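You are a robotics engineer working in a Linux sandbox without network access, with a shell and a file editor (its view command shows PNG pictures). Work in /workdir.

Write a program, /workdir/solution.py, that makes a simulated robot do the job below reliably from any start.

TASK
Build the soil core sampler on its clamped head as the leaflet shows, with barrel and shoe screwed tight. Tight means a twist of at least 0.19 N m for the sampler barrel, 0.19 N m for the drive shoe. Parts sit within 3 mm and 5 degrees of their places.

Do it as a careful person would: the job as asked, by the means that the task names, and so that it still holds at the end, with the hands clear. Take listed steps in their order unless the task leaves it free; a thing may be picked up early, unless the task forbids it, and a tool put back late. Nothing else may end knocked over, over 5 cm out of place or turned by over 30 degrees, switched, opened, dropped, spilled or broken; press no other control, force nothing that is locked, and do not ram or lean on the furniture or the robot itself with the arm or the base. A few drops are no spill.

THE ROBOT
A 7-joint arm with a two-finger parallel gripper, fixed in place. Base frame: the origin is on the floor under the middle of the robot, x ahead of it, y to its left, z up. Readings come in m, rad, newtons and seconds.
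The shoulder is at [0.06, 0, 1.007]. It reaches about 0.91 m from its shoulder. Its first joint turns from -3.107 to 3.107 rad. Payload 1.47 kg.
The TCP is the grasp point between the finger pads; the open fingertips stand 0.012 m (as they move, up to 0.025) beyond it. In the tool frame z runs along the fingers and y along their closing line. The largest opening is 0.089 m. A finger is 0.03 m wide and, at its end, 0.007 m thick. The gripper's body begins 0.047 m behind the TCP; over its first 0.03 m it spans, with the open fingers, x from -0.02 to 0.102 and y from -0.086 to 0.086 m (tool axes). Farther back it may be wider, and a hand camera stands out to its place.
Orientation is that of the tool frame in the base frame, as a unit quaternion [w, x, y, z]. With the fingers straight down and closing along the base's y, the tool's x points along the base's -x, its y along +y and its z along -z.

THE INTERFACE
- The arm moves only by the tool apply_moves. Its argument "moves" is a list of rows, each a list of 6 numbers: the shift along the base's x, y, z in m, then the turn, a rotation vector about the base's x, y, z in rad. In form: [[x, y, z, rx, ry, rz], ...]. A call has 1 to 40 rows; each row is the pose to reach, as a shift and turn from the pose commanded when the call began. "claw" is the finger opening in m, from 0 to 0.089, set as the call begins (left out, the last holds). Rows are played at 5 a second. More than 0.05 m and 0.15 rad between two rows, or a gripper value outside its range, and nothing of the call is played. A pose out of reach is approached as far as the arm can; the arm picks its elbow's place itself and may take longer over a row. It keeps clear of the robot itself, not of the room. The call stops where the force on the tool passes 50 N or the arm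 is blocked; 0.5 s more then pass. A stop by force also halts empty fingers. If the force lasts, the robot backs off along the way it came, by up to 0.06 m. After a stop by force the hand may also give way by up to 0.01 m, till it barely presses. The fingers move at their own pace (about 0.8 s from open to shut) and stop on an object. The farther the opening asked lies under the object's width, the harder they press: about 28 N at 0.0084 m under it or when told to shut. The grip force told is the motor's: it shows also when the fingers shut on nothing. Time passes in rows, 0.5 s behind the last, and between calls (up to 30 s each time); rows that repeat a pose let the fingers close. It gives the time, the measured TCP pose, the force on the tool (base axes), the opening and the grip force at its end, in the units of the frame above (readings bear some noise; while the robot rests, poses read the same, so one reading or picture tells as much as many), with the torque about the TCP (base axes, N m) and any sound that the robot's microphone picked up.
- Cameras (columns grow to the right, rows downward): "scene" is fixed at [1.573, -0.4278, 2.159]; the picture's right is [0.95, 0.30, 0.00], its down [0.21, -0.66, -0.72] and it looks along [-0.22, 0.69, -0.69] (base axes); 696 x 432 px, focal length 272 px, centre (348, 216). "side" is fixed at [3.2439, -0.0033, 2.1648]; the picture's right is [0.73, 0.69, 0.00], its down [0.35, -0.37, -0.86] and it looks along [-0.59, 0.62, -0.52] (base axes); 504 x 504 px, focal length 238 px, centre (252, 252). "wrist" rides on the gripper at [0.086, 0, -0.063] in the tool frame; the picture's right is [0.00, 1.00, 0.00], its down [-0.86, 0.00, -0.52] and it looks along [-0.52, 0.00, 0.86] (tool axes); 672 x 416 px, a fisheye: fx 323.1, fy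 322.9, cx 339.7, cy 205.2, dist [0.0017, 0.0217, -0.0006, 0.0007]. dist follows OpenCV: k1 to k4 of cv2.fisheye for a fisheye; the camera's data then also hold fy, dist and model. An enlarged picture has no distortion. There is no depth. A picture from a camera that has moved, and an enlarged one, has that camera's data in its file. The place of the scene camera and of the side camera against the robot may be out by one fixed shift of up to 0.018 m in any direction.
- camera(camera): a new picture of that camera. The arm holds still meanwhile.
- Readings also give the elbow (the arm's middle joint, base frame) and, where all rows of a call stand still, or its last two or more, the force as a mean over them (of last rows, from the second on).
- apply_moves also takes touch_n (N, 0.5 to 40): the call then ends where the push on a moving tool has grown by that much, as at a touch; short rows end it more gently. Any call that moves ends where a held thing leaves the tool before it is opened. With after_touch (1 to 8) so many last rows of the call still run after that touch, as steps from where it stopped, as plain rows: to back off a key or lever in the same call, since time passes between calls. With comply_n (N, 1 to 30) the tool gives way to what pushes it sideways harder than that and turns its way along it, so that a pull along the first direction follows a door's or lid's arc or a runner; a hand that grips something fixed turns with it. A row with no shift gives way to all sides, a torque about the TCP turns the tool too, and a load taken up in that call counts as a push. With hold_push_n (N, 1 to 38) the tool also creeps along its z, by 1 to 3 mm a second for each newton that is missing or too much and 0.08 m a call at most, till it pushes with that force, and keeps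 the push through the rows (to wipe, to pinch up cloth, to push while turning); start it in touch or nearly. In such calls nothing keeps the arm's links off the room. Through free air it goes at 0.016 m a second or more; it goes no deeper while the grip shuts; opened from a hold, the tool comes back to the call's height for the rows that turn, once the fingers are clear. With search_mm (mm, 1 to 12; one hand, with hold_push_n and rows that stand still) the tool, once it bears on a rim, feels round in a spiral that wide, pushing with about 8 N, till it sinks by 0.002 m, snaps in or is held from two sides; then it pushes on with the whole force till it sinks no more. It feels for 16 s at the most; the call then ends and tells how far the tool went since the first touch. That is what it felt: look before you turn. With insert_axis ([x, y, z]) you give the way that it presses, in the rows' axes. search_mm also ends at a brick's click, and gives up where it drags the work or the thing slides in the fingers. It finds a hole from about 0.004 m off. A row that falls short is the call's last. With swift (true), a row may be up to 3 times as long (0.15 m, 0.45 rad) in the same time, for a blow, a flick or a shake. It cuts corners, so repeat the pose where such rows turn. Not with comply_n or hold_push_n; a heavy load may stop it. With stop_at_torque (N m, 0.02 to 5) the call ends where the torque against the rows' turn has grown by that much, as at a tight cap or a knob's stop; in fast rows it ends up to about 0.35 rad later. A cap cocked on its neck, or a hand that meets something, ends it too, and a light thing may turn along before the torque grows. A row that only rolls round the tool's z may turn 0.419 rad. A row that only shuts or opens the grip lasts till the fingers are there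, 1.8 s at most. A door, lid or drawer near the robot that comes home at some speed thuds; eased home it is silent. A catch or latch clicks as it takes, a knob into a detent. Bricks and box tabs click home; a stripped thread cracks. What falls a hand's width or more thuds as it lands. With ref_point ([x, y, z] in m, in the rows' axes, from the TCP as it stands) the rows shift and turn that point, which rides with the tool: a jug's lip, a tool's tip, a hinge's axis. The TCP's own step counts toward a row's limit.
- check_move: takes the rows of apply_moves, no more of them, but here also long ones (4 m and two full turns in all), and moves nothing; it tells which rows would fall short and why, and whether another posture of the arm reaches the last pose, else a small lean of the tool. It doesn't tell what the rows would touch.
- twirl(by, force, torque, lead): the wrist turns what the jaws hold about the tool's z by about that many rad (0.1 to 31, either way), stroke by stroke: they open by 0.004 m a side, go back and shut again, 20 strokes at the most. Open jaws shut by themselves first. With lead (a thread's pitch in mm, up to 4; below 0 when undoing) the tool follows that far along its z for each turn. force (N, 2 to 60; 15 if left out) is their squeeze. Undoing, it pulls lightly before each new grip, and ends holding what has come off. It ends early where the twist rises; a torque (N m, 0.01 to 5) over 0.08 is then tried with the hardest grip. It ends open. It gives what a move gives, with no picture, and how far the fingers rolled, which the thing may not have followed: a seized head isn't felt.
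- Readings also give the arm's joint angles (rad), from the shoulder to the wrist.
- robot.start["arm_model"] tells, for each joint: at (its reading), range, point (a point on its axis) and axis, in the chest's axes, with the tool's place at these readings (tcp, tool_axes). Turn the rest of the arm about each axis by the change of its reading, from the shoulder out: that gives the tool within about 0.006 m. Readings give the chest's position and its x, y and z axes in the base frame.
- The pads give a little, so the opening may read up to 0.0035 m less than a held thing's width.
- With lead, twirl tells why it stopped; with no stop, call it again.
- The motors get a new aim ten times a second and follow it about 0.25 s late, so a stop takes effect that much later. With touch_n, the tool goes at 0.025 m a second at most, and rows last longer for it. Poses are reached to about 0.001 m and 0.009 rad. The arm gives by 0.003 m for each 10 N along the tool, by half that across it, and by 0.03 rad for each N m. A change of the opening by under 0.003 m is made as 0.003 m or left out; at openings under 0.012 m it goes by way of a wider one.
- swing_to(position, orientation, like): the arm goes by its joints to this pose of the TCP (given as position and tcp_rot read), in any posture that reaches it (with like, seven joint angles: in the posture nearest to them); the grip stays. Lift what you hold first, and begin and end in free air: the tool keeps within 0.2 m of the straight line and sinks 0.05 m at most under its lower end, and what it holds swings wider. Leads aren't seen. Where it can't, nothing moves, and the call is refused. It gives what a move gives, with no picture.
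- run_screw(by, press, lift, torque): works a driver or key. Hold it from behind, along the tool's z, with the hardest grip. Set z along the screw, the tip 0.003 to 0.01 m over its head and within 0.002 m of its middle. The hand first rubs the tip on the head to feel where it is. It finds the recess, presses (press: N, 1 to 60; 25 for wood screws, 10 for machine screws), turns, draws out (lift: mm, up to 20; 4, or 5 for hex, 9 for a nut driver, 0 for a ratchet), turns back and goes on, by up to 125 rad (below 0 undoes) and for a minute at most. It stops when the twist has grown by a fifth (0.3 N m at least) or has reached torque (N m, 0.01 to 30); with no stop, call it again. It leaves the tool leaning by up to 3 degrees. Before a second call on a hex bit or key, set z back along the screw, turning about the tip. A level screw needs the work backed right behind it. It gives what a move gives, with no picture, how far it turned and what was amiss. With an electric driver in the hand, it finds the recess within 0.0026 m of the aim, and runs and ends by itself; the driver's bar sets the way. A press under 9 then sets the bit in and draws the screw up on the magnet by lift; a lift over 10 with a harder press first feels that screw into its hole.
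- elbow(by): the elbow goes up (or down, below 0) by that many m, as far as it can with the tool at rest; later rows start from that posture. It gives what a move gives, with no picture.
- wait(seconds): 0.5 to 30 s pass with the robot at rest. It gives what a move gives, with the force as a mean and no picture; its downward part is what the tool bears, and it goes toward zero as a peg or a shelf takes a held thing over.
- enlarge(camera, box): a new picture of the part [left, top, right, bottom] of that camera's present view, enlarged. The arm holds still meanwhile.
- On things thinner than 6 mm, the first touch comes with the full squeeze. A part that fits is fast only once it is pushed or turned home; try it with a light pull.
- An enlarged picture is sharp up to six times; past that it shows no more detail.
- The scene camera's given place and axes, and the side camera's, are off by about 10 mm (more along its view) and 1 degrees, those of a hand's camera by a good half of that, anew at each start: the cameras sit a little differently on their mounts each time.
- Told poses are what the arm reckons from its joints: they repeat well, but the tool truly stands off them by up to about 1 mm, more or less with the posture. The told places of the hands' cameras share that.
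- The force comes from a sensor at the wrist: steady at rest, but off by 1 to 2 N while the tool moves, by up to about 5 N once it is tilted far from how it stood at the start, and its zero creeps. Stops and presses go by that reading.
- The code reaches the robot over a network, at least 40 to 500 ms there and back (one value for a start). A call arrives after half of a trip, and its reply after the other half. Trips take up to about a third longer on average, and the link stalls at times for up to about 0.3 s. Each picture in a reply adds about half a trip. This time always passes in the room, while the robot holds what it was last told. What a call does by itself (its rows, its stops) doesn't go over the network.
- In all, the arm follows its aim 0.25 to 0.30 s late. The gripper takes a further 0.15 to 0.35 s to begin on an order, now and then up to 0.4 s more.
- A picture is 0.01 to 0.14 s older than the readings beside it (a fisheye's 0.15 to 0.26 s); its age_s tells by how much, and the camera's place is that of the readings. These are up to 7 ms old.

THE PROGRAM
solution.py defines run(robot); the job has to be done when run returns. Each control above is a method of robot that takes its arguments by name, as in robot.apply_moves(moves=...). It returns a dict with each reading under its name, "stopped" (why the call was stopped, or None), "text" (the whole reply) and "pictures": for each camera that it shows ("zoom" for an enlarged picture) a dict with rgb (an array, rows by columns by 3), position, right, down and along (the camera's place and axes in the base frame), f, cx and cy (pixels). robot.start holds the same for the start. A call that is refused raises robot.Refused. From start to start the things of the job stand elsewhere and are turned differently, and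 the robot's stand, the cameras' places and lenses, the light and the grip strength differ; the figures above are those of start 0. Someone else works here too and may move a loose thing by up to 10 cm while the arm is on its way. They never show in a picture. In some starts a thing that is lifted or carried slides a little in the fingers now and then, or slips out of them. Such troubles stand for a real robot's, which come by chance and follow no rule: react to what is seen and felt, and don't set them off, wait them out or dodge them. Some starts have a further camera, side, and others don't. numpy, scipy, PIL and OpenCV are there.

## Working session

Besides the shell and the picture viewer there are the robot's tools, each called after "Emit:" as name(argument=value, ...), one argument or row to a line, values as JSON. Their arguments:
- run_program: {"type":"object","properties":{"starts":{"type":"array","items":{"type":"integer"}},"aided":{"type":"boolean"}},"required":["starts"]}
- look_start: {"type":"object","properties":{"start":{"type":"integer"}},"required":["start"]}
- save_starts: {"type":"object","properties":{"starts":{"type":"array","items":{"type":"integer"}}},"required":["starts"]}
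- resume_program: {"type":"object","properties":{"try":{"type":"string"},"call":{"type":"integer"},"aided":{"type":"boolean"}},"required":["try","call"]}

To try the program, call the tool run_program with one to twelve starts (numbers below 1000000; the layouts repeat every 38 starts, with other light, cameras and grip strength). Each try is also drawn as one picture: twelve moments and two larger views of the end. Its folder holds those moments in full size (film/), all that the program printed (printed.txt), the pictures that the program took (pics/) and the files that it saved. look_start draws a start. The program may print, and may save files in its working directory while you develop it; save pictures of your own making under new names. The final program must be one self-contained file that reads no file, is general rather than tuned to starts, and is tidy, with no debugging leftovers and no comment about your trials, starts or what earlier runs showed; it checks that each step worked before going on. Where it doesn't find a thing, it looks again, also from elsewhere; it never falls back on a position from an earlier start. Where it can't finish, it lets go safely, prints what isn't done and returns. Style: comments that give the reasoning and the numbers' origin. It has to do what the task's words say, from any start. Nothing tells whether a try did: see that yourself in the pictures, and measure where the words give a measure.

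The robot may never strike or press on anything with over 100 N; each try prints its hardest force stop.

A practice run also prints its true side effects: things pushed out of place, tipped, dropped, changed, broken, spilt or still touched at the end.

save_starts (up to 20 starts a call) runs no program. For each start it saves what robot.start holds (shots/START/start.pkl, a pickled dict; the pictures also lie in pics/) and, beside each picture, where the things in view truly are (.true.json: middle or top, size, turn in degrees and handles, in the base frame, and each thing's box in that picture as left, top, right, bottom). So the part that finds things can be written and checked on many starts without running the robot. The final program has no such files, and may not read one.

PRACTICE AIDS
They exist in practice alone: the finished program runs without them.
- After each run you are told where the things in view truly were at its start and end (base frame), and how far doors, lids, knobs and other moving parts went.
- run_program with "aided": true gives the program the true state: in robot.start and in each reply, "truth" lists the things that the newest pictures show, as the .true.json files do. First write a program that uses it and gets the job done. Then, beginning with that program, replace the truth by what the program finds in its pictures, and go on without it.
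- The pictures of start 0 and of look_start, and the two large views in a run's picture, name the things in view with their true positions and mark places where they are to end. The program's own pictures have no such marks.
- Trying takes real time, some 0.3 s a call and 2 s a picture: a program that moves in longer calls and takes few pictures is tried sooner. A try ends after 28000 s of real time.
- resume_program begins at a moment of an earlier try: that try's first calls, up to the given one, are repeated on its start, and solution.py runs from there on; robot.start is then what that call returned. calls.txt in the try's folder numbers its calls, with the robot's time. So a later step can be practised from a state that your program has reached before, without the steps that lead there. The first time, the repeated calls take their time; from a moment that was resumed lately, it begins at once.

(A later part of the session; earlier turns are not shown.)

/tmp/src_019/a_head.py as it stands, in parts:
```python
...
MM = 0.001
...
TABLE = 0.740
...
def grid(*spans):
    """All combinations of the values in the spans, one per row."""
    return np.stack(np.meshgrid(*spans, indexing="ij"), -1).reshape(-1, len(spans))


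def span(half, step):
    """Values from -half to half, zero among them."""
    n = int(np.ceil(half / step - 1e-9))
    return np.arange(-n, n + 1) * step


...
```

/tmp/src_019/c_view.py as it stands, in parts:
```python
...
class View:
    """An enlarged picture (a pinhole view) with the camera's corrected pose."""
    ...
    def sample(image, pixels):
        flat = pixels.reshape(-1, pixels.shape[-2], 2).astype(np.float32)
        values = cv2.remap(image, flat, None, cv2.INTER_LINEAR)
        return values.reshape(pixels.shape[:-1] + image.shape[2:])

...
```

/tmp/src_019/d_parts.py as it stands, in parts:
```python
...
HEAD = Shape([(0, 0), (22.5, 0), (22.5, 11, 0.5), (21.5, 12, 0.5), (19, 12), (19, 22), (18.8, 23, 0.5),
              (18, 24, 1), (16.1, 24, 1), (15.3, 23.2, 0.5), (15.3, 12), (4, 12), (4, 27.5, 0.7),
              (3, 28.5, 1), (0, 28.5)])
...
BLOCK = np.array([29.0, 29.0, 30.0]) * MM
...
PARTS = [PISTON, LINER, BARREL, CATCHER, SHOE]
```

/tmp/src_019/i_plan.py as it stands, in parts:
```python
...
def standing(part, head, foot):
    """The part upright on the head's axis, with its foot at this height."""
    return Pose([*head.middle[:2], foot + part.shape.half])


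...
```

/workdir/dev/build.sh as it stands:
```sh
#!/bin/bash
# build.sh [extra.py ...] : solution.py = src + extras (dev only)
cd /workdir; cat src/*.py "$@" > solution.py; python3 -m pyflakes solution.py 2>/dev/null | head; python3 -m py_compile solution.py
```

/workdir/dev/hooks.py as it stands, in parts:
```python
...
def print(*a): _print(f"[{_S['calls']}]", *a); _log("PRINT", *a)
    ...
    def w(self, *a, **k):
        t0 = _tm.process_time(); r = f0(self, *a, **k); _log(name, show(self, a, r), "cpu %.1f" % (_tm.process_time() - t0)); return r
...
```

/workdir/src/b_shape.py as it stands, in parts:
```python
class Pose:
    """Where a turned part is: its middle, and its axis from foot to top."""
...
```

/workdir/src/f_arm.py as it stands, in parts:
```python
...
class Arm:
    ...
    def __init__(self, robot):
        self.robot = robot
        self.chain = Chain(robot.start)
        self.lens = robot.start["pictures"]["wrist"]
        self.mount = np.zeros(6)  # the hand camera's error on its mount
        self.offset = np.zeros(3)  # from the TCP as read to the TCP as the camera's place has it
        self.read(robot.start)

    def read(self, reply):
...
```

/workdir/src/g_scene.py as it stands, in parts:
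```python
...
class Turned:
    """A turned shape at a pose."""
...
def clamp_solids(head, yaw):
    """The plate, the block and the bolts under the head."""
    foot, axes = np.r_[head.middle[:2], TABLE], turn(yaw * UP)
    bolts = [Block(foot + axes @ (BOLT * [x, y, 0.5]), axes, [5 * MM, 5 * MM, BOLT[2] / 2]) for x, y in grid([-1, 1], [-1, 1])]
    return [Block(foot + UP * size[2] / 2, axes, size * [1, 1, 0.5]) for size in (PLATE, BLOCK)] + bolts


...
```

```bash
cd /workdir && cat src/k_job.py; cat dev/hooks.py; cat dev/drops.py
```

```text
TWIST = 0.30  # N m: half as much again as the 0.19 asked for
PUSH = 10.0  # N: enough for chamfers to centre a part, and well under the 28 N of the grip
ROUNDS = 12  # fresh starts on one part before the job is given up


class Job:
    """The handling of the parts."""

    def __init__(self, robot):
        self.arm = Arm(robot)
        self.bench = Bench(self.arm)
        self.left = list(PARTS)

    def pose_for(self, held, pose):
        """The tool's pose, turned least from the present one, that has the held part at the pose."""
        axis = self.arm.R @ held.axis
        R = turn(unit(np.cross(axis, pose.axis) + 1e-12) * angle_between(axis, pose.axis)) @ self.arm.R
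        return pose.middle - R @ held.middle, R

    def reach_for(self, stance):
        """Go to hover behind the stance, then look before moving in."""
        self.bench.travel_to(stance.p - HOVER * stance.R[:, 2], stance.R, stance.q)

    def move_in(self, p, R):
        """Slide the open fingers round a part, stopping if they touch anything."""
        arm = self.arm
        arm.go(p - 0.8 * HOVER * R[:, 2], R)
        arm.go(p, R, step=5 * MM, touch_n=4.0)
        if arm.stopped:
            raise Setback("the fingers met something")

    def back_out(self):
        self.arm.shift(-HOVER * self.arm.R[:, 2], step=0.012)

    def pick(self, part, held, stance):
        arm, bench = self.arm, self.bench
        arm.claw(part.opening)
        self.reach_for(stance)
        self.move_in(*self.pose_for(held, bench.look_at_loose(part)))
        arm.settle(bench.look_at_loose(part).middle, held.middle)
        arm.claw(part.width - 0.01)
        # The pads centre the part between them and set it square.
        held = bench.loose.pop(part).into(arm.p, arm.R)
        bench.carried, bench.held = part, Pose(held.middle * [1, 0, 1], held.axis * [1, 0, 1])
        bench.check_grip()
        arm.shift(0.018 * UP, step=0.006)
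        try:
            bench.look_in_hand()
        except Setback:
            self.set_down_here()  # a doubtful hold isn't carried anywhere
            raise

    def carry(self, stances, rise):
        """Bring the part to hang over the first of the stances that the arm gets to."""
        arm, trouble = self.arm, Setback("there is no room to set it down")
        for stance in sorted(stances, key=lambda s: s.cost + 0.05 * np.abs(s.q - arm.q).sum())[:4]:
            try:
                return self.bench.travel_to(stance.p + rise * UP, stance.R, stance.q)
            except Setback as why:
                trouble = why
                if not self.bench.carried or arm.stopped:
                    break
        raise trouble

    def line_up(self, pose):
        """Bring the carried part to the pose, looking again until it has kept still in the fingers."""
        arm, bench, foot = self.arm, self.bench, -self.bench.carried.shape.half
        for _ in range(4):
            held = bench.held
            arm.go(*self.pose_for(held, pose), step=0.01)
            arm.settle(pose.at(foot), held.at(foot), 0.4 * MM)
            bench.look_in_hand()
            if np.linalg.norm(bench.held.at(foot) - held.at(foot)) < 0.5 * MM:
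                break
        now = bench.in_hand()
        if np.linalg.norm(now.at(foot) - pose.at(foot)) > 2.5 * MM or angle_between(now.axis, pose.axis) > 0.06:
            raise Setback("it can't be lined up")

    def let_go(self):
        """Open the fingers and draw them back. The arm first gives up its push, 0.3 mm for each newton."""
        arm, bench = self.arm, self.bench
        if arm.force[2] > 4:
            arm.shift(UP * 0.3 * MM * (arm.force[2] - 2))
        part, pose, bench.carried = bench.carried, bench.in_hand(), None
        arm.claw(part.opening)
        self.back_out()
        return pose

    def set_down_here(self):
        """Lower what is in the hand, if anything, till it rests, and let it go."""
        if self.bench.carried:
            self.arm.shift(UP * (TABLE - self.arm.p[2]), step=5 * MM, touch_n=4.0)
            self.let_go()

    def put_down(self, pose):
        arm, bench, part = self.arm, self.bench, self.bench.carried
        # The part sits up to 2 mm off the hold that was planned.
        planner = bench.planner()
        self.carry(planner.settings(part, bench.held, pose) or planner.settings(part, bench.held, pose, 5 * MM), 0.03)
        bench.look_in_hand(needed=False)
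        arm.go(*self.pose_for(bench.held, pose.moved(0.02 * UP)), step=0.01)
        arm.shift(-0.035 * UP, step=MM, touch_n=2.5)
        bench.check_grip()
        bench.loose[part] = self.let_go()

    def put_on(self):
        """Set the carried part on the head, or on what is built on it, and push it down."""
        arm, bench, part = self.arm, self.bench, self.bench.carried
        stances = bench.planner().fittings(part, bench.held, bench.head)
        self.carry(stances, part.entry + LOOK - part.stays)
        bench.look_in_hand()
        axis = bench.look_at_stack()
        for search in (2.0, 3.0, 5.0):
            self.line_up(standing(part, axis, part.entry + 4 * MM))
            arm.shift(UP * (part.rest - MM - self.foot()), step=2 * MM, touch_n=4.0)
            if self.push_on() or self.push_on(search_mm=search):
                bench.fitted[part] = self.let_go()
                return
        arm.shift(UP * (part.entry + LOOK - self.foot()), step=0.01)
        raise Setback("it doesn't go on")

    def foot(self):
        return self.bench.in_hand().at(-self.bench.carried.shape.half)[2]

    def push_on(self, **search):
        """Push the carried part down for as long as it gives. True if it is on far enough to stay."""
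        arm, bench, part = self.arm, self.bench, self.bench.carried
        for _ in range(6):
            bench.check_grip()
            before = self.foot()
            arm.rows(np.zeros((8, 6)), hold_push_n=PUSH, insert_axis=[0.0, 0.0, -1.0], **search)
            if self.foot() > before - MM or self.foot() < part.rest + MM:
                break
        bench.look_in_hand()
        return self.foot() < part.stays + 2 * MM

    def bring(self, part):
        """Take the part to the head, or to a better place on the table if it can't be fitted from where it is."""
        bench, fittings = self.bench, {}
        planner, pose = bench.planner(part), bench.loose[part]
        direct = planner.direct(part, pose, bench.head, fittings)
        # Plain cases cost up to 3. Above 5 the fingers pass within a millimetre or two of something.
        if not direct or direct[0] > 5:
            detour = planner.two_step(part, pose, bench.head, bench.scene.spots, fittings)
            if detour and (not direct or detour[0] + 1 < direct[0]):
                self.pick(part, *detour[1:3])
                return self.put_down(detour[3])
        if not direct:
            return self.make_room(part)
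        self.pick(part, *direct[1:])
        self.put_on()

    def make_room(self, part):
        """Move the nearest of the other parts that hem this one in."""
        bench = self.bench
        gaps = {other: Turned(other.shape, pose).gap(bench.loose[part].middle) - part.shape.reach
                for other, pose in bench.loose.items() if other is not part}
        for other in sorted(gaps, key=gaps.get):
            planner = bench.planner(other)
            # The hand's body is 0.1 m wide.
            if gaps[other] < 0.05 and (plan := planner.two_step(other, bench.loose[other], bench.head, bench.scene.spots, {})):
                self.pick(other, *plan[1:3])
                return self.put_down(plan[3])
        bench.forget(part)
        raise Setback("the fingers can't get at it")

    def stance_above(self, p, opening, part):
        """A stance with the fingers straight down at this place."""
        R = np.array([tool_axes(yaw) for yaw in np.arange(12) * np.pi / 6])
        stances = self.bench.planner(part).stances(np.tile(p, (12, 1)), R, hand_points(opening), room=0.0)
        if not stances:
            raise Setback("there is no room above it")
        return stances[0]

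    def press_home(self, part):
        """Push on the part's top with the fingertips, which stand just inside its rim."""
        arm, pose = self.arm, self.bench.fitted[part]
        opening = max(part.width - 0.012, 0.014)
        stance = self.stance_above(pose.at(part.shape.half) + (fingertip(opening) + 4 * MM) * UP, opening, part)
        self.reach_for(stance)
        arm.go(stance.p, stance.R, step=0.012, claw=opening)
        arm.settle(stance.p)
        arm.shift(-0.012 * UP, step=2 * MM, touch_n=4.0)
        arm.rows(np.zeros((12, 6)), hold_push_n=25.0)
        self.back_out()
        arm.claw(part.opening)

    def screw(self, part):
        """Turn the part down from above. True if it ended against the full twist."""
        arm, pose = self.arm, self.bench.fitted[part]
        height, depth = part.grips[0] if part is SHOE else (0.06, 0.012)
        p = pose.at(height - part.shape.half) + (fingertip(part.width) - depth) * UP
        stance = self.stance_above(p, part.opening + 0.01, part)
        self.reach_for(stance)
        p[:2] = self.bench.look_at_stack().middle[:2]
        self.move_in(p, stance.R)
        # The threads have a pitch of 2 mm and take three turns.
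        for _ in range(6):
            arm.settle(np.r_[p[:2], arm.p[2]])
            arm.read(arm.call("twirl", by=2 * np.pi, force=15.0, torque=TWIST, lead=2.0))
            if arm.stopped:
                break
        tight = "torque" in (arm.stopped or "")
        self.back_out()
        return tight

    def drive_home(self, part):
        """Bring a part that is on the head to its seat, and see that it is there."""
        bench, tight = self.bench, not part.screwed
        for _ in range(4):
            pose = bench.look_on_head(part)
            if pose is None:
                break
            bench.fitted[part] = pose
            if tight and pose.at(-part.shape.half)[2] < part.seat + 1.8 * MM and angle_between(pose.axis, UP) < 0.05:
                bench.fitted[part] = standing(part, pose, part.seat)
                return
            if part.screwed:
                tight = self.screw(part)
            else:
                self.press_home(part)
        bench.forget(part)
        raise Setback("it isn't in its seat")

    def make_safe(self):
        """After a setback: put down what is still in the hand, and get the fingers clear."""
        bench = self.bench
        if bench.carried:
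            with suppress(Setback):
                plan = bench.planner().two_step(bench.carried, None, bench.head, bench.scene.spots, {}, bench.held)
                if plan:
                    return self.put_down(plan[3])
        with suppress(Setback):
            if bench.carried:
                self.set_down_here()
            else:
                self.back_out()

    def withdraw(self):
        """Take the hand well away from the work."""
        if self.bench.scene:
            with suppress(Setback):
                self.bench.travel(self.bench.stations()[0])

    def review(self, part):
        """See what the head holds. A falling part may land in its place, or knock out the one before it."""
        bench = self.bench
        self.reach_for(self.stance_above(np.r_[bench.head.middle[:2], part.entry + 0.04], part.opening, part))
        if part not in bench.loose and (pose := bench.look_on_head(part)):
            bench.fitted[part] = pose
            return
        below = next(reversed(bench.fitted), None)
        if below and not below.screwed and not bench.look_on_head(below):
            bench.forget(below)
            self.left.insert(0, below)
            raise Setback(f"the {below.name} has come off")
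        if part not in bench.loose:
            raise Setback("it is nowhere to be seen")

    def advance(self, after_setback):
        """Take the next step: get to know the place, or fit a part."""
        bench, part = self.bench, self.left[0]
        if not bench.calibrated:
            bench.calibrate(bench.find_head())
        if part not in bench.fitted:
            bench.survey(part)
        pose = bench.loose.get(part)
        if part not in bench.fitted and (not pose or after_setback and not isinstance(pose, Propped)):
            self.review(part)
        if part in bench.loose:
            self.bring(part)
        if part in bench.fitted:
            self.drive_home(part)
            print(f"{self.left.pop(0).name}: in place")


def run(robot):
    job, trouble = Job(robot), None
    rounds = dict.fromkeys(PARTS, ROUNDS)
    while job.left and rounds[job.left[0]] > 0:
        part = job.left[0]
        rounds[part] -= 1
        try:
            job.advance(after_setback=bool(trouble))
            trouble = None
        except Setback as why:
            print(f"{part.name}: {why}")
            job.make_safe()
            # The same trouble twice running is less likely to go away.
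            rounds[part] -= 2 * (str(why) == trouble)
            trouble = str(why)
    job.withdraw()
    if job.left:
        print("Not done:", ", ".join(part.name for part in job.left))


# ---------------- development hooks (never part of the final file) ----------------
import pickle as _pk, time as _tm, sys as _sys, traceback as _tb
np.set_printoptions(precision=4, suppress=True, linewidth=220)
_L = open("log.txt", "w"); _S = {"t": 0, "truth": {}, "n": 0, "calls": 0, "fits": []}
def _log(*a):
    _L.write(f"[{_S['calls']:3d} {_S['t']:6.1f}] " + " ".join(str(x) for x in a) + "\n"); _L.flush()
_print = print
def print(*a): _print(f"[{_S['calls']}]", *a); _log("PRINT", *a)
def _who(k=2):
    f = _sys._getframe(k); out = []
    while f and len(out) < 3:
        n = f.f_code.co_name
        if n not in ("rows", "shift", "go", "call", "w", "picture", "close_view", "<listcomp>", "_call", "try_swing", "swing"): out.append(n)
        f = f.f_back
    return "<".join(out)
_call0 = Arm.call
def _call(self, control, **k):
    _S["calls"] += 1
    try: r = _call0(self, control, **k)
    except Setback as e:
        _log("REFUSED", control, _who(), e); raise
    _S["t"] = r.get("time_s", _S["t"])
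    for t in r.get("truth") or []: _S["truth"][t["name"]] = t
    _S["now"] = {t["name"]: t for t in r.get("truth") or []}
    if control != "enlarge":
        o = {a: b for a, b in k.items() if a not in ("moves", "position", "orientation", "like")}
        if "moves" in k: o = dict(n=len(k["moves"]), d=(np.array(k["moves"][-1]) * 1e3).round(1).tolist(), **o)
        ex = [l for l in r["text"].split("\n") if not l.startswith(("time_s", "position", "tcp_rot", "contact_force", "ft_torque", "width", "gripper_force", "joint angles", "elbow", "chest", "joints allow", "mean force", "truth"))]
        _log(control[:5], _who(), o, "p", r["position"], "F", r["contact_force"], "T", r["ft_torque"], "w", r["width"], *(["q", r["joint angles"]] if control == "swing_to" else []), *(ex or []))
    return r
Arm.call = _call
_pic0 = Arm.picture
def _pic(self, box):
    v = _pic0(self, box); _S["n"] += 1; v.n = _S["n"]; v.truth = _S["now"]; v.tool = (self.p.copy(), self.R.copy(), self.width); v.mount = self.mount.copy()
    return v
Arm.picture = _pic
_fit0 = View.fit
def _name(shape): return next((p.name for p in PARTS if p.shape is shape), "head")
def _fit(self, shape, pose, free, reach=1.0 * MM):
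    r, s = _fit0(self, shape, pose, free, reach)
    if _who().startswith("fit_propped") and reach != 1.0 * MM: return r, s
    t = getattr(self, "truth", {}).get(_name(shape))
    err = "" if t is None else f"true-err {((r.middle - t['centre']) * 1e3).round(1)} tilt {t['tilt']}"
    _log("fit", f"pic{getattr(self, 'n', 0)}", _who(), _name(shape), "sup %.2f" % s, r.middle, r.axis.round(3), "moved", ((r.middle - pose.middle) * 1e3).round(1), "n", len(self.outline(shape, r)[0]), err)
    _S["fits"].append(dict(n=getattr(self, "n", 0), who=_who(), name=_name(shape), middle=r.middle, axis=r.axis, guess=(pose.middle, pose.axis), support=s, truth=t, tool=getattr(self, "tool", None),
        eye=self.eye, axes=self.axes, f=self.f, centre=self.centre, pixels=self.outline(shape, r)[1], free=np.array(free), covers=[(_name(c.shape), c.pose.middle, c.pose.axis) for c in self.covers if hasattr(c, "shape")]))
    return r, s
View.fit = _fit
_sm0 = solve_mount
def solve_mount(sightings, head, mount):
    m, h = _sm0(sightings, head, mount); res = []
    for v, px in sightings:
        v.set_mount(m); res.append(float(np.linalg.norm(v.project(h.at(RIM)) - px) * v.pixel_size(h.middle) * 1e3))
    _log("mount", (m * 1e3).round(1), "head", h.middle, "res", np.round(res, 2)); return m, h
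def _wrap(cls, name, show):
    f0 = getattr(cls, name)
    def w(self, *a, **k):
        t0 = _tm.process_time(); r = f0(self, *a, **k); _log(name, show(self, a, r), "cpu %.1f" % (_tm.process_time() - t0)); return r
    setattr(cls, name, w)
def _sl(h): return f"slant {np.degrees(np.arctan2(-h.axis[0], -h.axis[2])):.1f} mid {(h.middle * 1e3).round(1)}"
_wrap(Planner, "direct", lambda s, a, r: a[0].name + (f" cost {r[0]:.1f} {_sl(r[1])} q {r[2].q.round(2)}" if r else " none"))
_wrap(Planner, "two_step", lambda s, a, r: a[0].name + (f" cost {r[0]:.1f} {_sl(r[1])} to {r[3].middle} {r[3].axis}" if r else " none"))
_wrap(Bench, "look_in_hand", lambda s, a, r: _sl(s.held))
_wrap(Bench, "survey", lambda s, a, r: {p.name.split()[1]: x.middle.round(3).tolist() for p, x in s.loose.items()})
_run0 = run
def run(robot):
    try: _run0(robot)
    except Exception: _print(_tb.format_exc()[-900:]); _log(_tb.format_exc())
    finally:
        _pk.dump(_S["fits"], open("fits.pkl", "wb")); _print(f"t={_S['t']} calls={_S['calls']} pics={_S['n']} cpu={_tm.process_time():.0f}")


# ---------------- practice only: let each part go once on its way to the head ----------------
_put_on0 = Job.put_on; _dropped = set()
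def _put_on(self):
    arm, bench, part = self.arm, self.bench, self.bench.carried
    rng = _S.setdefault("rng", np.random.default_rng(int(abs(bench.head.middle[:2].sum() + arm.mount.sum()) * 1e7)))
    if part in _dropped or part in _SPARE: return _put_on0(self)
    _dropped.add(part)
    start = arm.p.copy()
    if rng.random() < (0.8 if part in (LINER, BARREL) else 0.5):
        for _ in range(6):
            plate = bench.clamp[0]; xy = plate.middle + plate.axes @ [rng.choice([-1, 1]) * (0.03 + part.shape.radius + rng.uniform(0, 0.008)), rng.uniform(-0.02, 0.02), 0]
            st = bench.planner().handlings(part, bench.held, Pose([*xy[:2], TABLE + 0.02 + part.shape.half]))
            if st:
                self.carry(st, 0.0); arm.claw(part.opening); bench.carried = None; arm.rows(np.zeros((6, 6)))
                raise Setback("DROP plate")
    self.carry(bench.planner().fittings(part, bench.held, bench.head), part.entry + LOOK - part.stays)
    d = rng.uniform(0, 0.004 if part is LINER else 0.008) if rng.random() < 0.5 or part in (BARREL, SHOE, LINER) else rng.uniform(0.008, 0.05)
    arm.shift(d * unit((start - arm.p) * [1, 1, 0]) - UP * rng.uniform(0, 0.02))
    arm.claw(part.opening); bench.carried = None; arm.rows(np.zeros((6, 6)))
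    t = _S["truth"].get(part.name); _log("DROP", d)
    raise Setback(f"DROP {d * 1e3:.0f}")
Job.put_on = _put_on
_SPARE = ()
_survey1 = Bench.survey
def _survey(self, wanted):
    _survey1(self, wanted)
    t = _S["truth"].get(wanted.name); pose = self.loose.get(wanted) or self.fitted.get(wanted)
    if wanted in _dropped and t:
        print("  true", ((t["centre"] - self.head.middle * [1, 1, 0] - TABLE * UP) * 1e3).round().tolist(), "tilt", t["tilt"], "found",
              pose and (type(pose).__name__, wanted in self.fitted, ((pose.middle - t["centre"]) * 1e3).round(1).tolist(), round(np.degrees(angle_between(pose.axis, UP)))))
Bench.survey = _survey
```

```bash
cd /workdir && dev/build.sh dev/hooks.py && wc -l solution.py
```

```text
1777 solution.py
```

Emit:
run_program(
  starts=[88,89,90,91,92,93,94,95,96,97,98,99],
  aided=true,
)

```text
start 88: the program ran to its end; ended at 555 s after 261 calls; force stops 0; side effects: none; picture: runs/022_start88/film.png
truly, at the start (base frame, m): ejector piston middle [0.529, 0.381, 0.752], turned 172.0 degrees; core liner middle [0.643, 0.342, 0.78], turned 44.0 degrees; core catcher middle [0.473, 0.283, 0.748], turned -136.0 degrees; sampler barrel middle [0.569, 0.217, 0.763], turned -80.0 degrees; drive shoe middle [0.71, 0.283, 0.759], turned -30.0 degrees
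truly, at the end (base frame, m): core catcher middle [0.591, 0.301, 0.863], turned -151.0 degrees; sampler barrel middle [0.59, 0.301, 0.822], turned -148.0 degrees; drive shoe middle [0.59, 0.301, 0.871], turned -28.0 degrees
[79] ejector piston: in place
[113] core liner: in place
[168] sampler barrel: in place
[201] core catcher: in place
[259] drive shoe: in place
t=554.5 calls=261 pics=77 cpu=23

start 89: the program ran to its end; ended at 540 s after 280 calls; force stops 0; side effects: none; picture: runs/022_start89/film.png
truly, at the start (base frame, m): ejector piston middle [0.66, 0.293, 0.752], turned 15.0 degrees; core liner middle [0.505, 0.396, 0.78], turned -75.0 degrees; core catcher middle [0.519, 0.205, 0.748], turned 158.0 degrees; sampler barrel middle [0.64, 0.176, 0.763], turned 35.0 degrees; drive shoe middle [0.754, 0.125, 0.759], turned -96.0 degrees
truly, at the end (base frame, m): core catcher middle [0.555, 0.266, 0.863], turned -142.0 degrees; sampler barrel middle [0.555, 0.265, 0.822], turned -146.0 degrees; drive shoe middle [0.555, 0.265, 0.871], turned -65.0 degrees
[55] ejector piston: it isn't where it was
[97] ejector piston: in place
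[133] core liner: in place
[186] sampler barrel: in place
[227] core catcher: in place
[278] drive shoe: in place
t=540.1 calls=280 pics=90 cpu=29

start 90: the program ran to its end; ended at 535 s after 261 calls; force stops 0; side effects: none; picture: runs/022_start90/film.png
truly, at the start (base frame, m): ejector piston middle [0.546, 0.33, 0.752], turned -129.0 degrees; core liner middle [0.637, 0.284, 0.78], turned -21.0 degrees; core catcher middle [0.688, 0.113, 0.748], turned -104.0 degrees; sampler barrel middle [0.614, 0.064, 0.763], turned -128.0 degrees; drive shoe middle [0.694, 0.215, 0.759], turned -59.0 degrees
truly, at the end (base frame, m): ejector piston middle [0.591, 0.159, 0.794], turned -146.0 degrees; core liner middle [0.591, 0.159, 0.822], turned -22.0 degrees; core catcher middle [0.591, 0.159, 0.863], turned -89.0 degrees; sampler barrel middle [0.59, 0.159, 0.822], turned -164.0 degrees; drive shoe middle [0.59, 0.159, 0.871], turned -58.0 degrees; leaflet middle [0.798, 0.35, 0.873], turned -49.0 degrees
[81] ejector piston: in place
[121] core liner: in place
[176] sampler barrel: in place
[215] core catcher: in place
[259] drive shoe: in place
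t=535.0 calls=261 pics=80 cpu=27

start 91: the program ran to its end; ended at 526 s after 258 calls; force stops 0; side effects: none; picture: runs/022_start91/film.png
truly, at the start (base frame, m): ejector piston middle [0.444, 0.266, 0.752], turned -145.0 degrees; core liner middle [0.363, 0.306, 0.78], turned -164.0 degrees; core catcher middle [0.493, 0.396, 0.748], turned -27.0 degrees; sampler barrel middle [0.691, 0.287, 0.763], turned 100.0 degrees; drive shoe middle [0.779, 0.234, 0.759], turned -121.0 degrees
truly, at the end (base frame, m): core catcher middle [0.52, 0.301, 0.863], turned -42.0 degrees; sampler barrel middle [0.52, 0.301, 0.822], turned -59.0 degrees; drive shoe middle [0.52, 0.301, 0.871], turned -106.0 degrees
[79] ejector piston: in place
[112] core liner: in place
[163] sampler barrel: in place
[198] core catcher: in place
[256] drive shoe: in place
t=526.2 calls=258 pics=81 cpu=25

start 92: the program ran to its end; ended at 674 s after 284 calls; force stops 0; side effects: none; picture: runs/022_start92/film.png
truly, at the start (base frame, m): ejector piston middle [0.52, 0.302, 0.752], turned -99.0 degrees; core liner middle [0.597, 0.369, 0.78], turned -110.0 degrees; core catcher middle [0.632, 0.275, 0.748], turned -28.0 degrees; sampler barrel middle [0.776, 0.09, 0.763], turned 111.0 degrees; drive shoe middle [0.573, 0.126, 0.759], turned 106.0 degrees
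truly, at the end (base frame, m): core liner middle [0.591, 0.23, 0.822], turned -124.0 degrees; core catcher middle [0.591, 0.23, 0.863], turned -28.0 degrees; sampler barrel middle [0.59, 0.23, 0.822], turned -147.0 degrees; drive shoe middle [0.59, 0.23, 0.871], turned 106.0 degrees
[56] ejector piston: it isn't where it was
[101] ejector piston: in place
[139] core liner: in place
[195] sampler barrel: in place
[234] core catcher: in place
[282] drive shoe: in place
t=673.8 calls=284 pics=83 cpu=42

start 93: the program ran to its end; ended at 563 s after 273 calls; force stops 0; side effects: none; picture: runs/022_start93/film.png
truly, at the start (base frame, m): ejector piston middle [0.61, 0.441, 0.752], turned -141.0 degrees; core liner middle [0.49, 0.263, 0.78], turned -67.0 degrees; core catcher middle [0.684, 0.265, 0.748], turned -162.0 degrees; sampler barrel middle [0.494, 0.384, 0.763], turned -127.0 degrees; drive shoe middle [0.674, 0.367, 0.759], turned 132.0 degrees
truly, at the end (base frame, m): core catcher middle [0.555, 0.336, 0.863], turned -148.0 degrees; sampler barrel middle [0.555, 0.336, 0.822], turned 135.0 degrees; drive shoe middle [0.555, 0.336, 0.871], turned 136.0 degrees
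[78] ejector piston: in place
[119] core liner: in place
[176] sampler barrel: in place
[211] core catcher: in place
[271] drive shoe: in place
t=562.8 calls=273 pics=77 cpu=34

start 94: the program ran to its end; ended at 592 s after 269 calls; force stops 0; side effects: none; picture: runs/022_start94/film.png
truly, at the start (base frame, m): ejector piston middle [0.569, 0.437, 0.752], turned -142.0 degrees; core liner middle [0.442, 0.367, 0.78], turned 36.0 degrees; core catcher middle [0.729, 0.349, 0.748], turned -73.0 degrees; sampler barrel middle [0.755, 0.088, 0.763], turned -141.0 degrees; drive shoe middle [0.713, 0.255, 0.759], turned -102.0 degrees
truly, at the end (base frame, m): core catcher middle [0.626, 0.336, 0.863], turned -74.0 degrees; sampler barrel middle [0.626, 0.336, 0.822], turned -159.0 degrees; drive shoe middle [0.626, 0.336, 0.871], turned -77.0 degrees
[82] ejector piston: in place
[122] core liner: in place
[185] sampler barrel: in place
[221] core catcher: in place
[267] drive shoe: in place
t=591.8 calls=269 pics=80 cpu=34

start 95: the program ran to its end; ended at 548 s after 268 calls; force stops 0; side effects: none; picture: runs/022_start95/film.png
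truly, at the start (base frame, m): ejector piston middle [0.358, 0.421, 0.752], turned -36.0 degrees; core liner middle [0.526, 0.366, 0.78], turned -92.0 degrees; core catcher middle [0.489, 0.415, 0.748], turned -109.0 degrees; sampler barrel middle [0.349, 0.323, 0.763], turned -91.0 degrees; drive shoe middle [0.591, 0.204, 0.759], turned -101.0 degrees
truly, at the end (base frame, m): core liner middle [0.485, 0.265, 0.822], turned -92.0 degrees; core catcher middle [0.485, 0.265, 0.863], turned -110.0 degrees; sampler barrel middle [0.484, 0.265, 0.822], turned -146.0 degrees; drive shoe middle [0.484, 0.265, 0.871], turned -82.0 degrees
[78] ejector piston: in place
[124] core liner: in place
[180] sampler barrel: in place
[216] core catcher: in place
[266] drive shoe: in place
t=548.1 calls=268 pics=78 cpu=25

start 96: the program ran to its end; ended at 548 s after 269 calls; force stops 0; side effects: none; picture: runs/022_start96/film.png
truly, at the start (base frame, m): ejector piston middle [0.52, 0.415, 0.752], turned -55.0 degrees; core liner middle [0.583, 0.162, 0.78], turned -120.0 degrees; core catcher middle [0.622, 0.426, 0.748], turned -58.0 degrees; sampler barrel middle [0.763, 0.266, 0.763], turned -33.0 degrees; drive shoe middle [0.689, 0.119, 0.759], turned -177.0 degrees
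truly, at the end (base frame, m): core liner middle [0.591, 0.301, 0.822], turned -105.0 degrees; core catcher middle [0.591, 0.301, 0.863], turned -58.0 degrees; sampler barrel middle [0.59, 0.301, 0.822], turned 124.0 degrees; drive shoe middle [0.59, 0.301, 0.871], turned -162.0 degrees
[81] ejector piston: in place
[122] core liner: in place
[173] sampler barrel: in place
[210] core catcher: in place
[267] drive shoe: in place
t=548.2 calls=269 pics=86 cpu=39

start 97: the program ran to its end; ended at 495 s after 266 calls; force stops 0; side effects: none; picture: runs/022_start97/film.png
truly, at the start (base frame, m): ejector piston middle [0.516, 0.33, 0.752], turned 26.0 degrees; core liner middle [0.509, 0.427, 0.78], turned -63.0 degrees; core catcher middle [0.577, 0.344, 0.748], turned 62.0 degrees; sampler barrel middle [0.623, 0.136, 0.763], turned 54.0 degrees; drive shoe middle [0.489, 0.212, 0.759], turned -117.0 degrees
truly, at the end (base frame, m): core catcher middle [0.555, 0.266, 0.863], turned 47.0 degrees; sampler barrel middle [0.555, 0.265, 0.822], turned -152.0 degrees; drive shoe middle [0.555, 0.265, 0.871], turned -101.0 degrees; leaflet middle [0.742, 0.437, 0.873], turned -50.0 degrees
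[84] ejector piston: in place
[120] core liner: in place
[177] sampler barrel: in place
[212] core catcher: in place
[264] drive shoe: in place
t=495.1 calls=266 pics=80 cpu=24

start 98: the program ran to its end; ended at 566 s after 292 calls; force stops 0; side effects: none; picture: runs/022_start98/film.png
truly, at the start (base frame, m): ejector piston middle [0.713, 0.328, 0.752], turned 34.0 degrees; core liner middle [0.479, 0.401, 0.78], turned -15.0 degrees; core catcher middle [0.414, 0.382, 0.748], turned 0.0 degrees; sampler barrel middle [0.668, 0.221, 0.763], turned 160.0 degrees; drive shoe middle [0.608, 0.448, 0.759], turned 15.0 degrees
truly, at the end (base frame, m): core catcher middle [0.591, 0.301, 0.863], turned -14.0 degrees; sampler barrel middle [0.59, 0.301, 0.822], turned -27.0 degrees; drive shoe middle [0.59, 0.301, 0.871], turned 4.0 degrees
[80] ejector piston: in place
[117] core liner: in place
[133] sampler barrel: it isn't where it was
[198] sampler barrel: in place
[236] core catcher: in place
[290] drive shoe: in place
t=566.3 calls=292 pics=85 cpu=49

start 99: the program ran to its end; ended at 631 s after 271 calls; force stops 0; side effects: none; picture: runs/022_start99/film.png
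truly, at the start (base frame, m): ejector piston middle [0.401, 0.219, 0.752], turned -67.0 degrees; core liner middle [0.592, 0.166, 0.78], turned 79.0 degrees; core catcher middle [0.666, 0.191, 0.748], turned 101.0 degrees; sampler barrel middle [0.681, -0.059, 0.763], turned 104.0 degrees; drive shoe middle [0.464, 0.242, 0.759], turned -124.0 degrees
truly, at the end (base frame, m): core liner middle [0.555, 0.124, 0.822], turned 78.0 degrees; core catcher middle [0.556, 0.124, 0.863], turned 100.0 degrees; sampler barrel middle [0.555, 0.124, 0.822], turned 177.0 degrees; drive shoe middle [0.555, 0.124, 0.871], turned -148.0 degrees; leaflet middle [0.786, 0.333, 0.873], turned -57.0 degrees
[83] ejector piston: in place
[122] core liner: in place
[181] sampler barrel: in place
[221] core catcher: in place
[269] drive shoe: in place
t=630.8 calls=271 pics=78 cpu=31
```

```bash
cd /workdir && ls runs | tail -14 && awk 'length > 120 {print FILENAME": "FNR": "length}' src/*.py; grep -h "twirl" runs/022_start88/log.txt | cut -c1-420
```

```text
021_start86
021_start87
022_start88
022_start89
022_start90
022_start91
022_start92
022_start93
022_start94
022_start95
022_start96
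022_start97
022_start98
022_start99
src/g_scene.py: 49: 127
src/g_scene.py: 138: 123
src/i_plan.py: 112: 121
src/i_plan.py: 163: 129
src/j_bench.py: 143: 121
src/k_job.py: 161: 127
[164  258.7] twirl screw<drive_home<advance {'by': 6.283185307179586, 'force': 15.0, 'torque': 0.3, 'lead': 2.0} p [0.5901, 0.3007, 0.8566] F [-1.1, 0.1, 0.6] T [-0.02, -0.17, 0.0] w 0.0704 fingers rolled: 6.283 strokes: 3
[165  288.6] twirl screw<drive_home<advance {'by': 6.283185307179586, 'force': 15.0, 'torque': 0.3, 'lead': 2.0} p [0.5906, 0.3009, 0.8545] F [-0.8, 0.2, 0.7] T [-0.04, -0.12, 0.0] w 0.0704 fingers rolled: 6.283 strokes: 3
[166  326.7] twirl screw<drive_home<advance {'by': 6.283185307179586, 'force': 15.0, 'torque': 0.3, 'lead': 2.0} p [0.5902, 0.3006, 0.8536] F [-0.5, 0.0, 0.4] T [-0.01, -0.08, -0.01] w 0.0704 fingers rolled: 5.393 strokes: 4 stopped: the twist at the wrist rose to the torque asked for
[250  476.1] twirl screw<drive_home<advance {'by': 6.283185307179586, 'force': 15.0, 'torque': 0.3, 'lead': 2.0} p [0.5905, 0.3012, 0.8852] F [-0.5, 0.3, -0.5] T [-0.06, -0.07, -0.01] w 0.0704 fingers rolled: 6.283 strokes: 4
[254  500.0] twirl screw<drive_home<advance {'by': 6.283185307179586, 'force': 15.0, 'torque': 0.3, 'lead': 2.0} p [0.5907, 0.3009, 0.8833] F [-0.8, 0.7, -0.4] T [-0.13, -0.12, -0.01] w 0.0704 fingers rolled: 6.283 strokes: 3
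[257  549.0] twirl screw<drive_home<advance {'by': 6.283185307179586, 'force': 15.0, 'torque': 0.3, 'lead': 2.0} p [0.5908, 0.3013, 0.882] F [-0.7, 0.4, -0.6] T [-0.09, -0.1, -0.02] w 0.0704 fingers rolled: 6.109 strokes: 5 stopped: the twist at the wrist rose to the torque asked for
```

View /workdir/runs/022_start92/film.png

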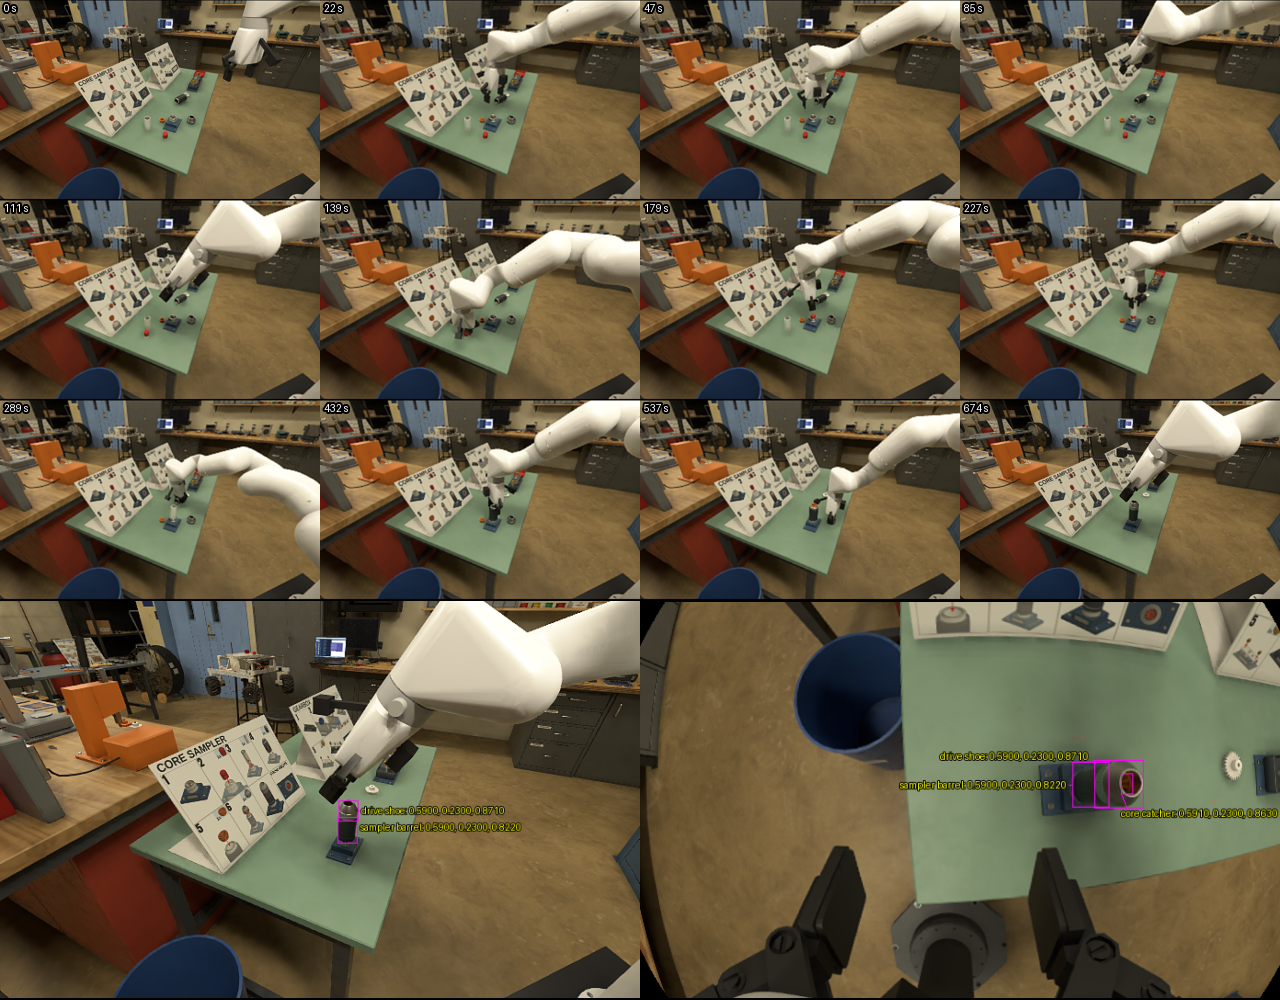

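```bash
cd /workdir && cat > /tmp/t20.py <<'EOF'
import glob, pickle
exec("".join(open(f).read() for f in sorted(glob.glob("src/*.py"))))
print(cv2.__version__, np.__version__)
head = Pose([0.5, 0.3, TABLE + BLOCK[2] + HEAD.half])
for k, part in enumerate(PARTS):
  for yaw in (0.0, 0.7):
    solids = clamp_solids(head, yaw) + [Turned(HEAD, head)] + [Turned(p.shape, standing(p, head, p.seat)) for p in PARTS[:k]]
    shape, step = part.shape, 4 * MM
    points = head.middle + grid(span(0.1, step), span(0.1, step), np.arange(-0.036, 0.13, step))
    gap = np.min([s.gap(points) for s in solids], 0)
    n = ((gap > 0.6 * min(shape.radius, shape.half)) & (gap < shape.reach)).sum()
    print(part.name, yaw, n)
for n in (30000, 33000, 50000):
    try:
        View.sample(np.zeros((400, 400), np.float32), np.zeros((n, 1, 2))); print(n, "ok")
    except Exception as e: print(n, "ERR", str(e)[:100])
E = []
for f in sorted(glob.glob("shots/*/start.pkl")):
    s = pickle.load(open(f, "rb")); w = s["pictures"]["wrist"]
    R = Rotation.from_quat(np.roll(s["tcp_rot"], -1)).as_matrix()
    E.append(np.r_[R.T @ (np.array(w["position"]) - s["position"]) * 1e3, R.T @ w["along"], w["f"], w["rgb"].shape[:2]])
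E = np.array(E); np.set_printoptions(precision=3, suppress=True, linewidth=200); print(len(E)); print(E.min(0)); print(E.max(0))
EOF
python3 /tmp/t20.py; cat dev/sub.py
```

```text
4.12.0 2.3.5
ejector piston 0.0 4072
ejector piston 0.7 4222
core liner 0.0 21021
core liner 0.7 20917
sampler barrel 0.0 30325
sampler barrel 0.7 30071
core catcher 0.0 7856
core catcher 0.7 7844
drive shoe 0.0 16102
drive shoe 0.7 16166
30000 ok
33000 ERR OpenCV(4.12.0) /io/opencv/modules/imgproc/src/imgwarp.cpp:1713: error: (-215:Assertion failed) dst.c
50000 ERR OpenCV(4.12.0) /io/opencv/modules/imgproc/src/imgwarp.cpp:1713: error: (-215:Assertion failed) dst.c
38
[ 85.1    -1.428 -63.2    -0.52   -0.002   0.854 323.1   416.    672.   ]
[ 87.399   1.    -61.2    -0.515   0.002   0.857 323.1   416.    672.   ]
def sub(path,a,b):
    path='/workdir/src/'+path+'.py'
    s=open(path).read(); assert s.count(a)==1,(path,a,s.count(a)); open(path,'w').write(s.replace(a,b))
```

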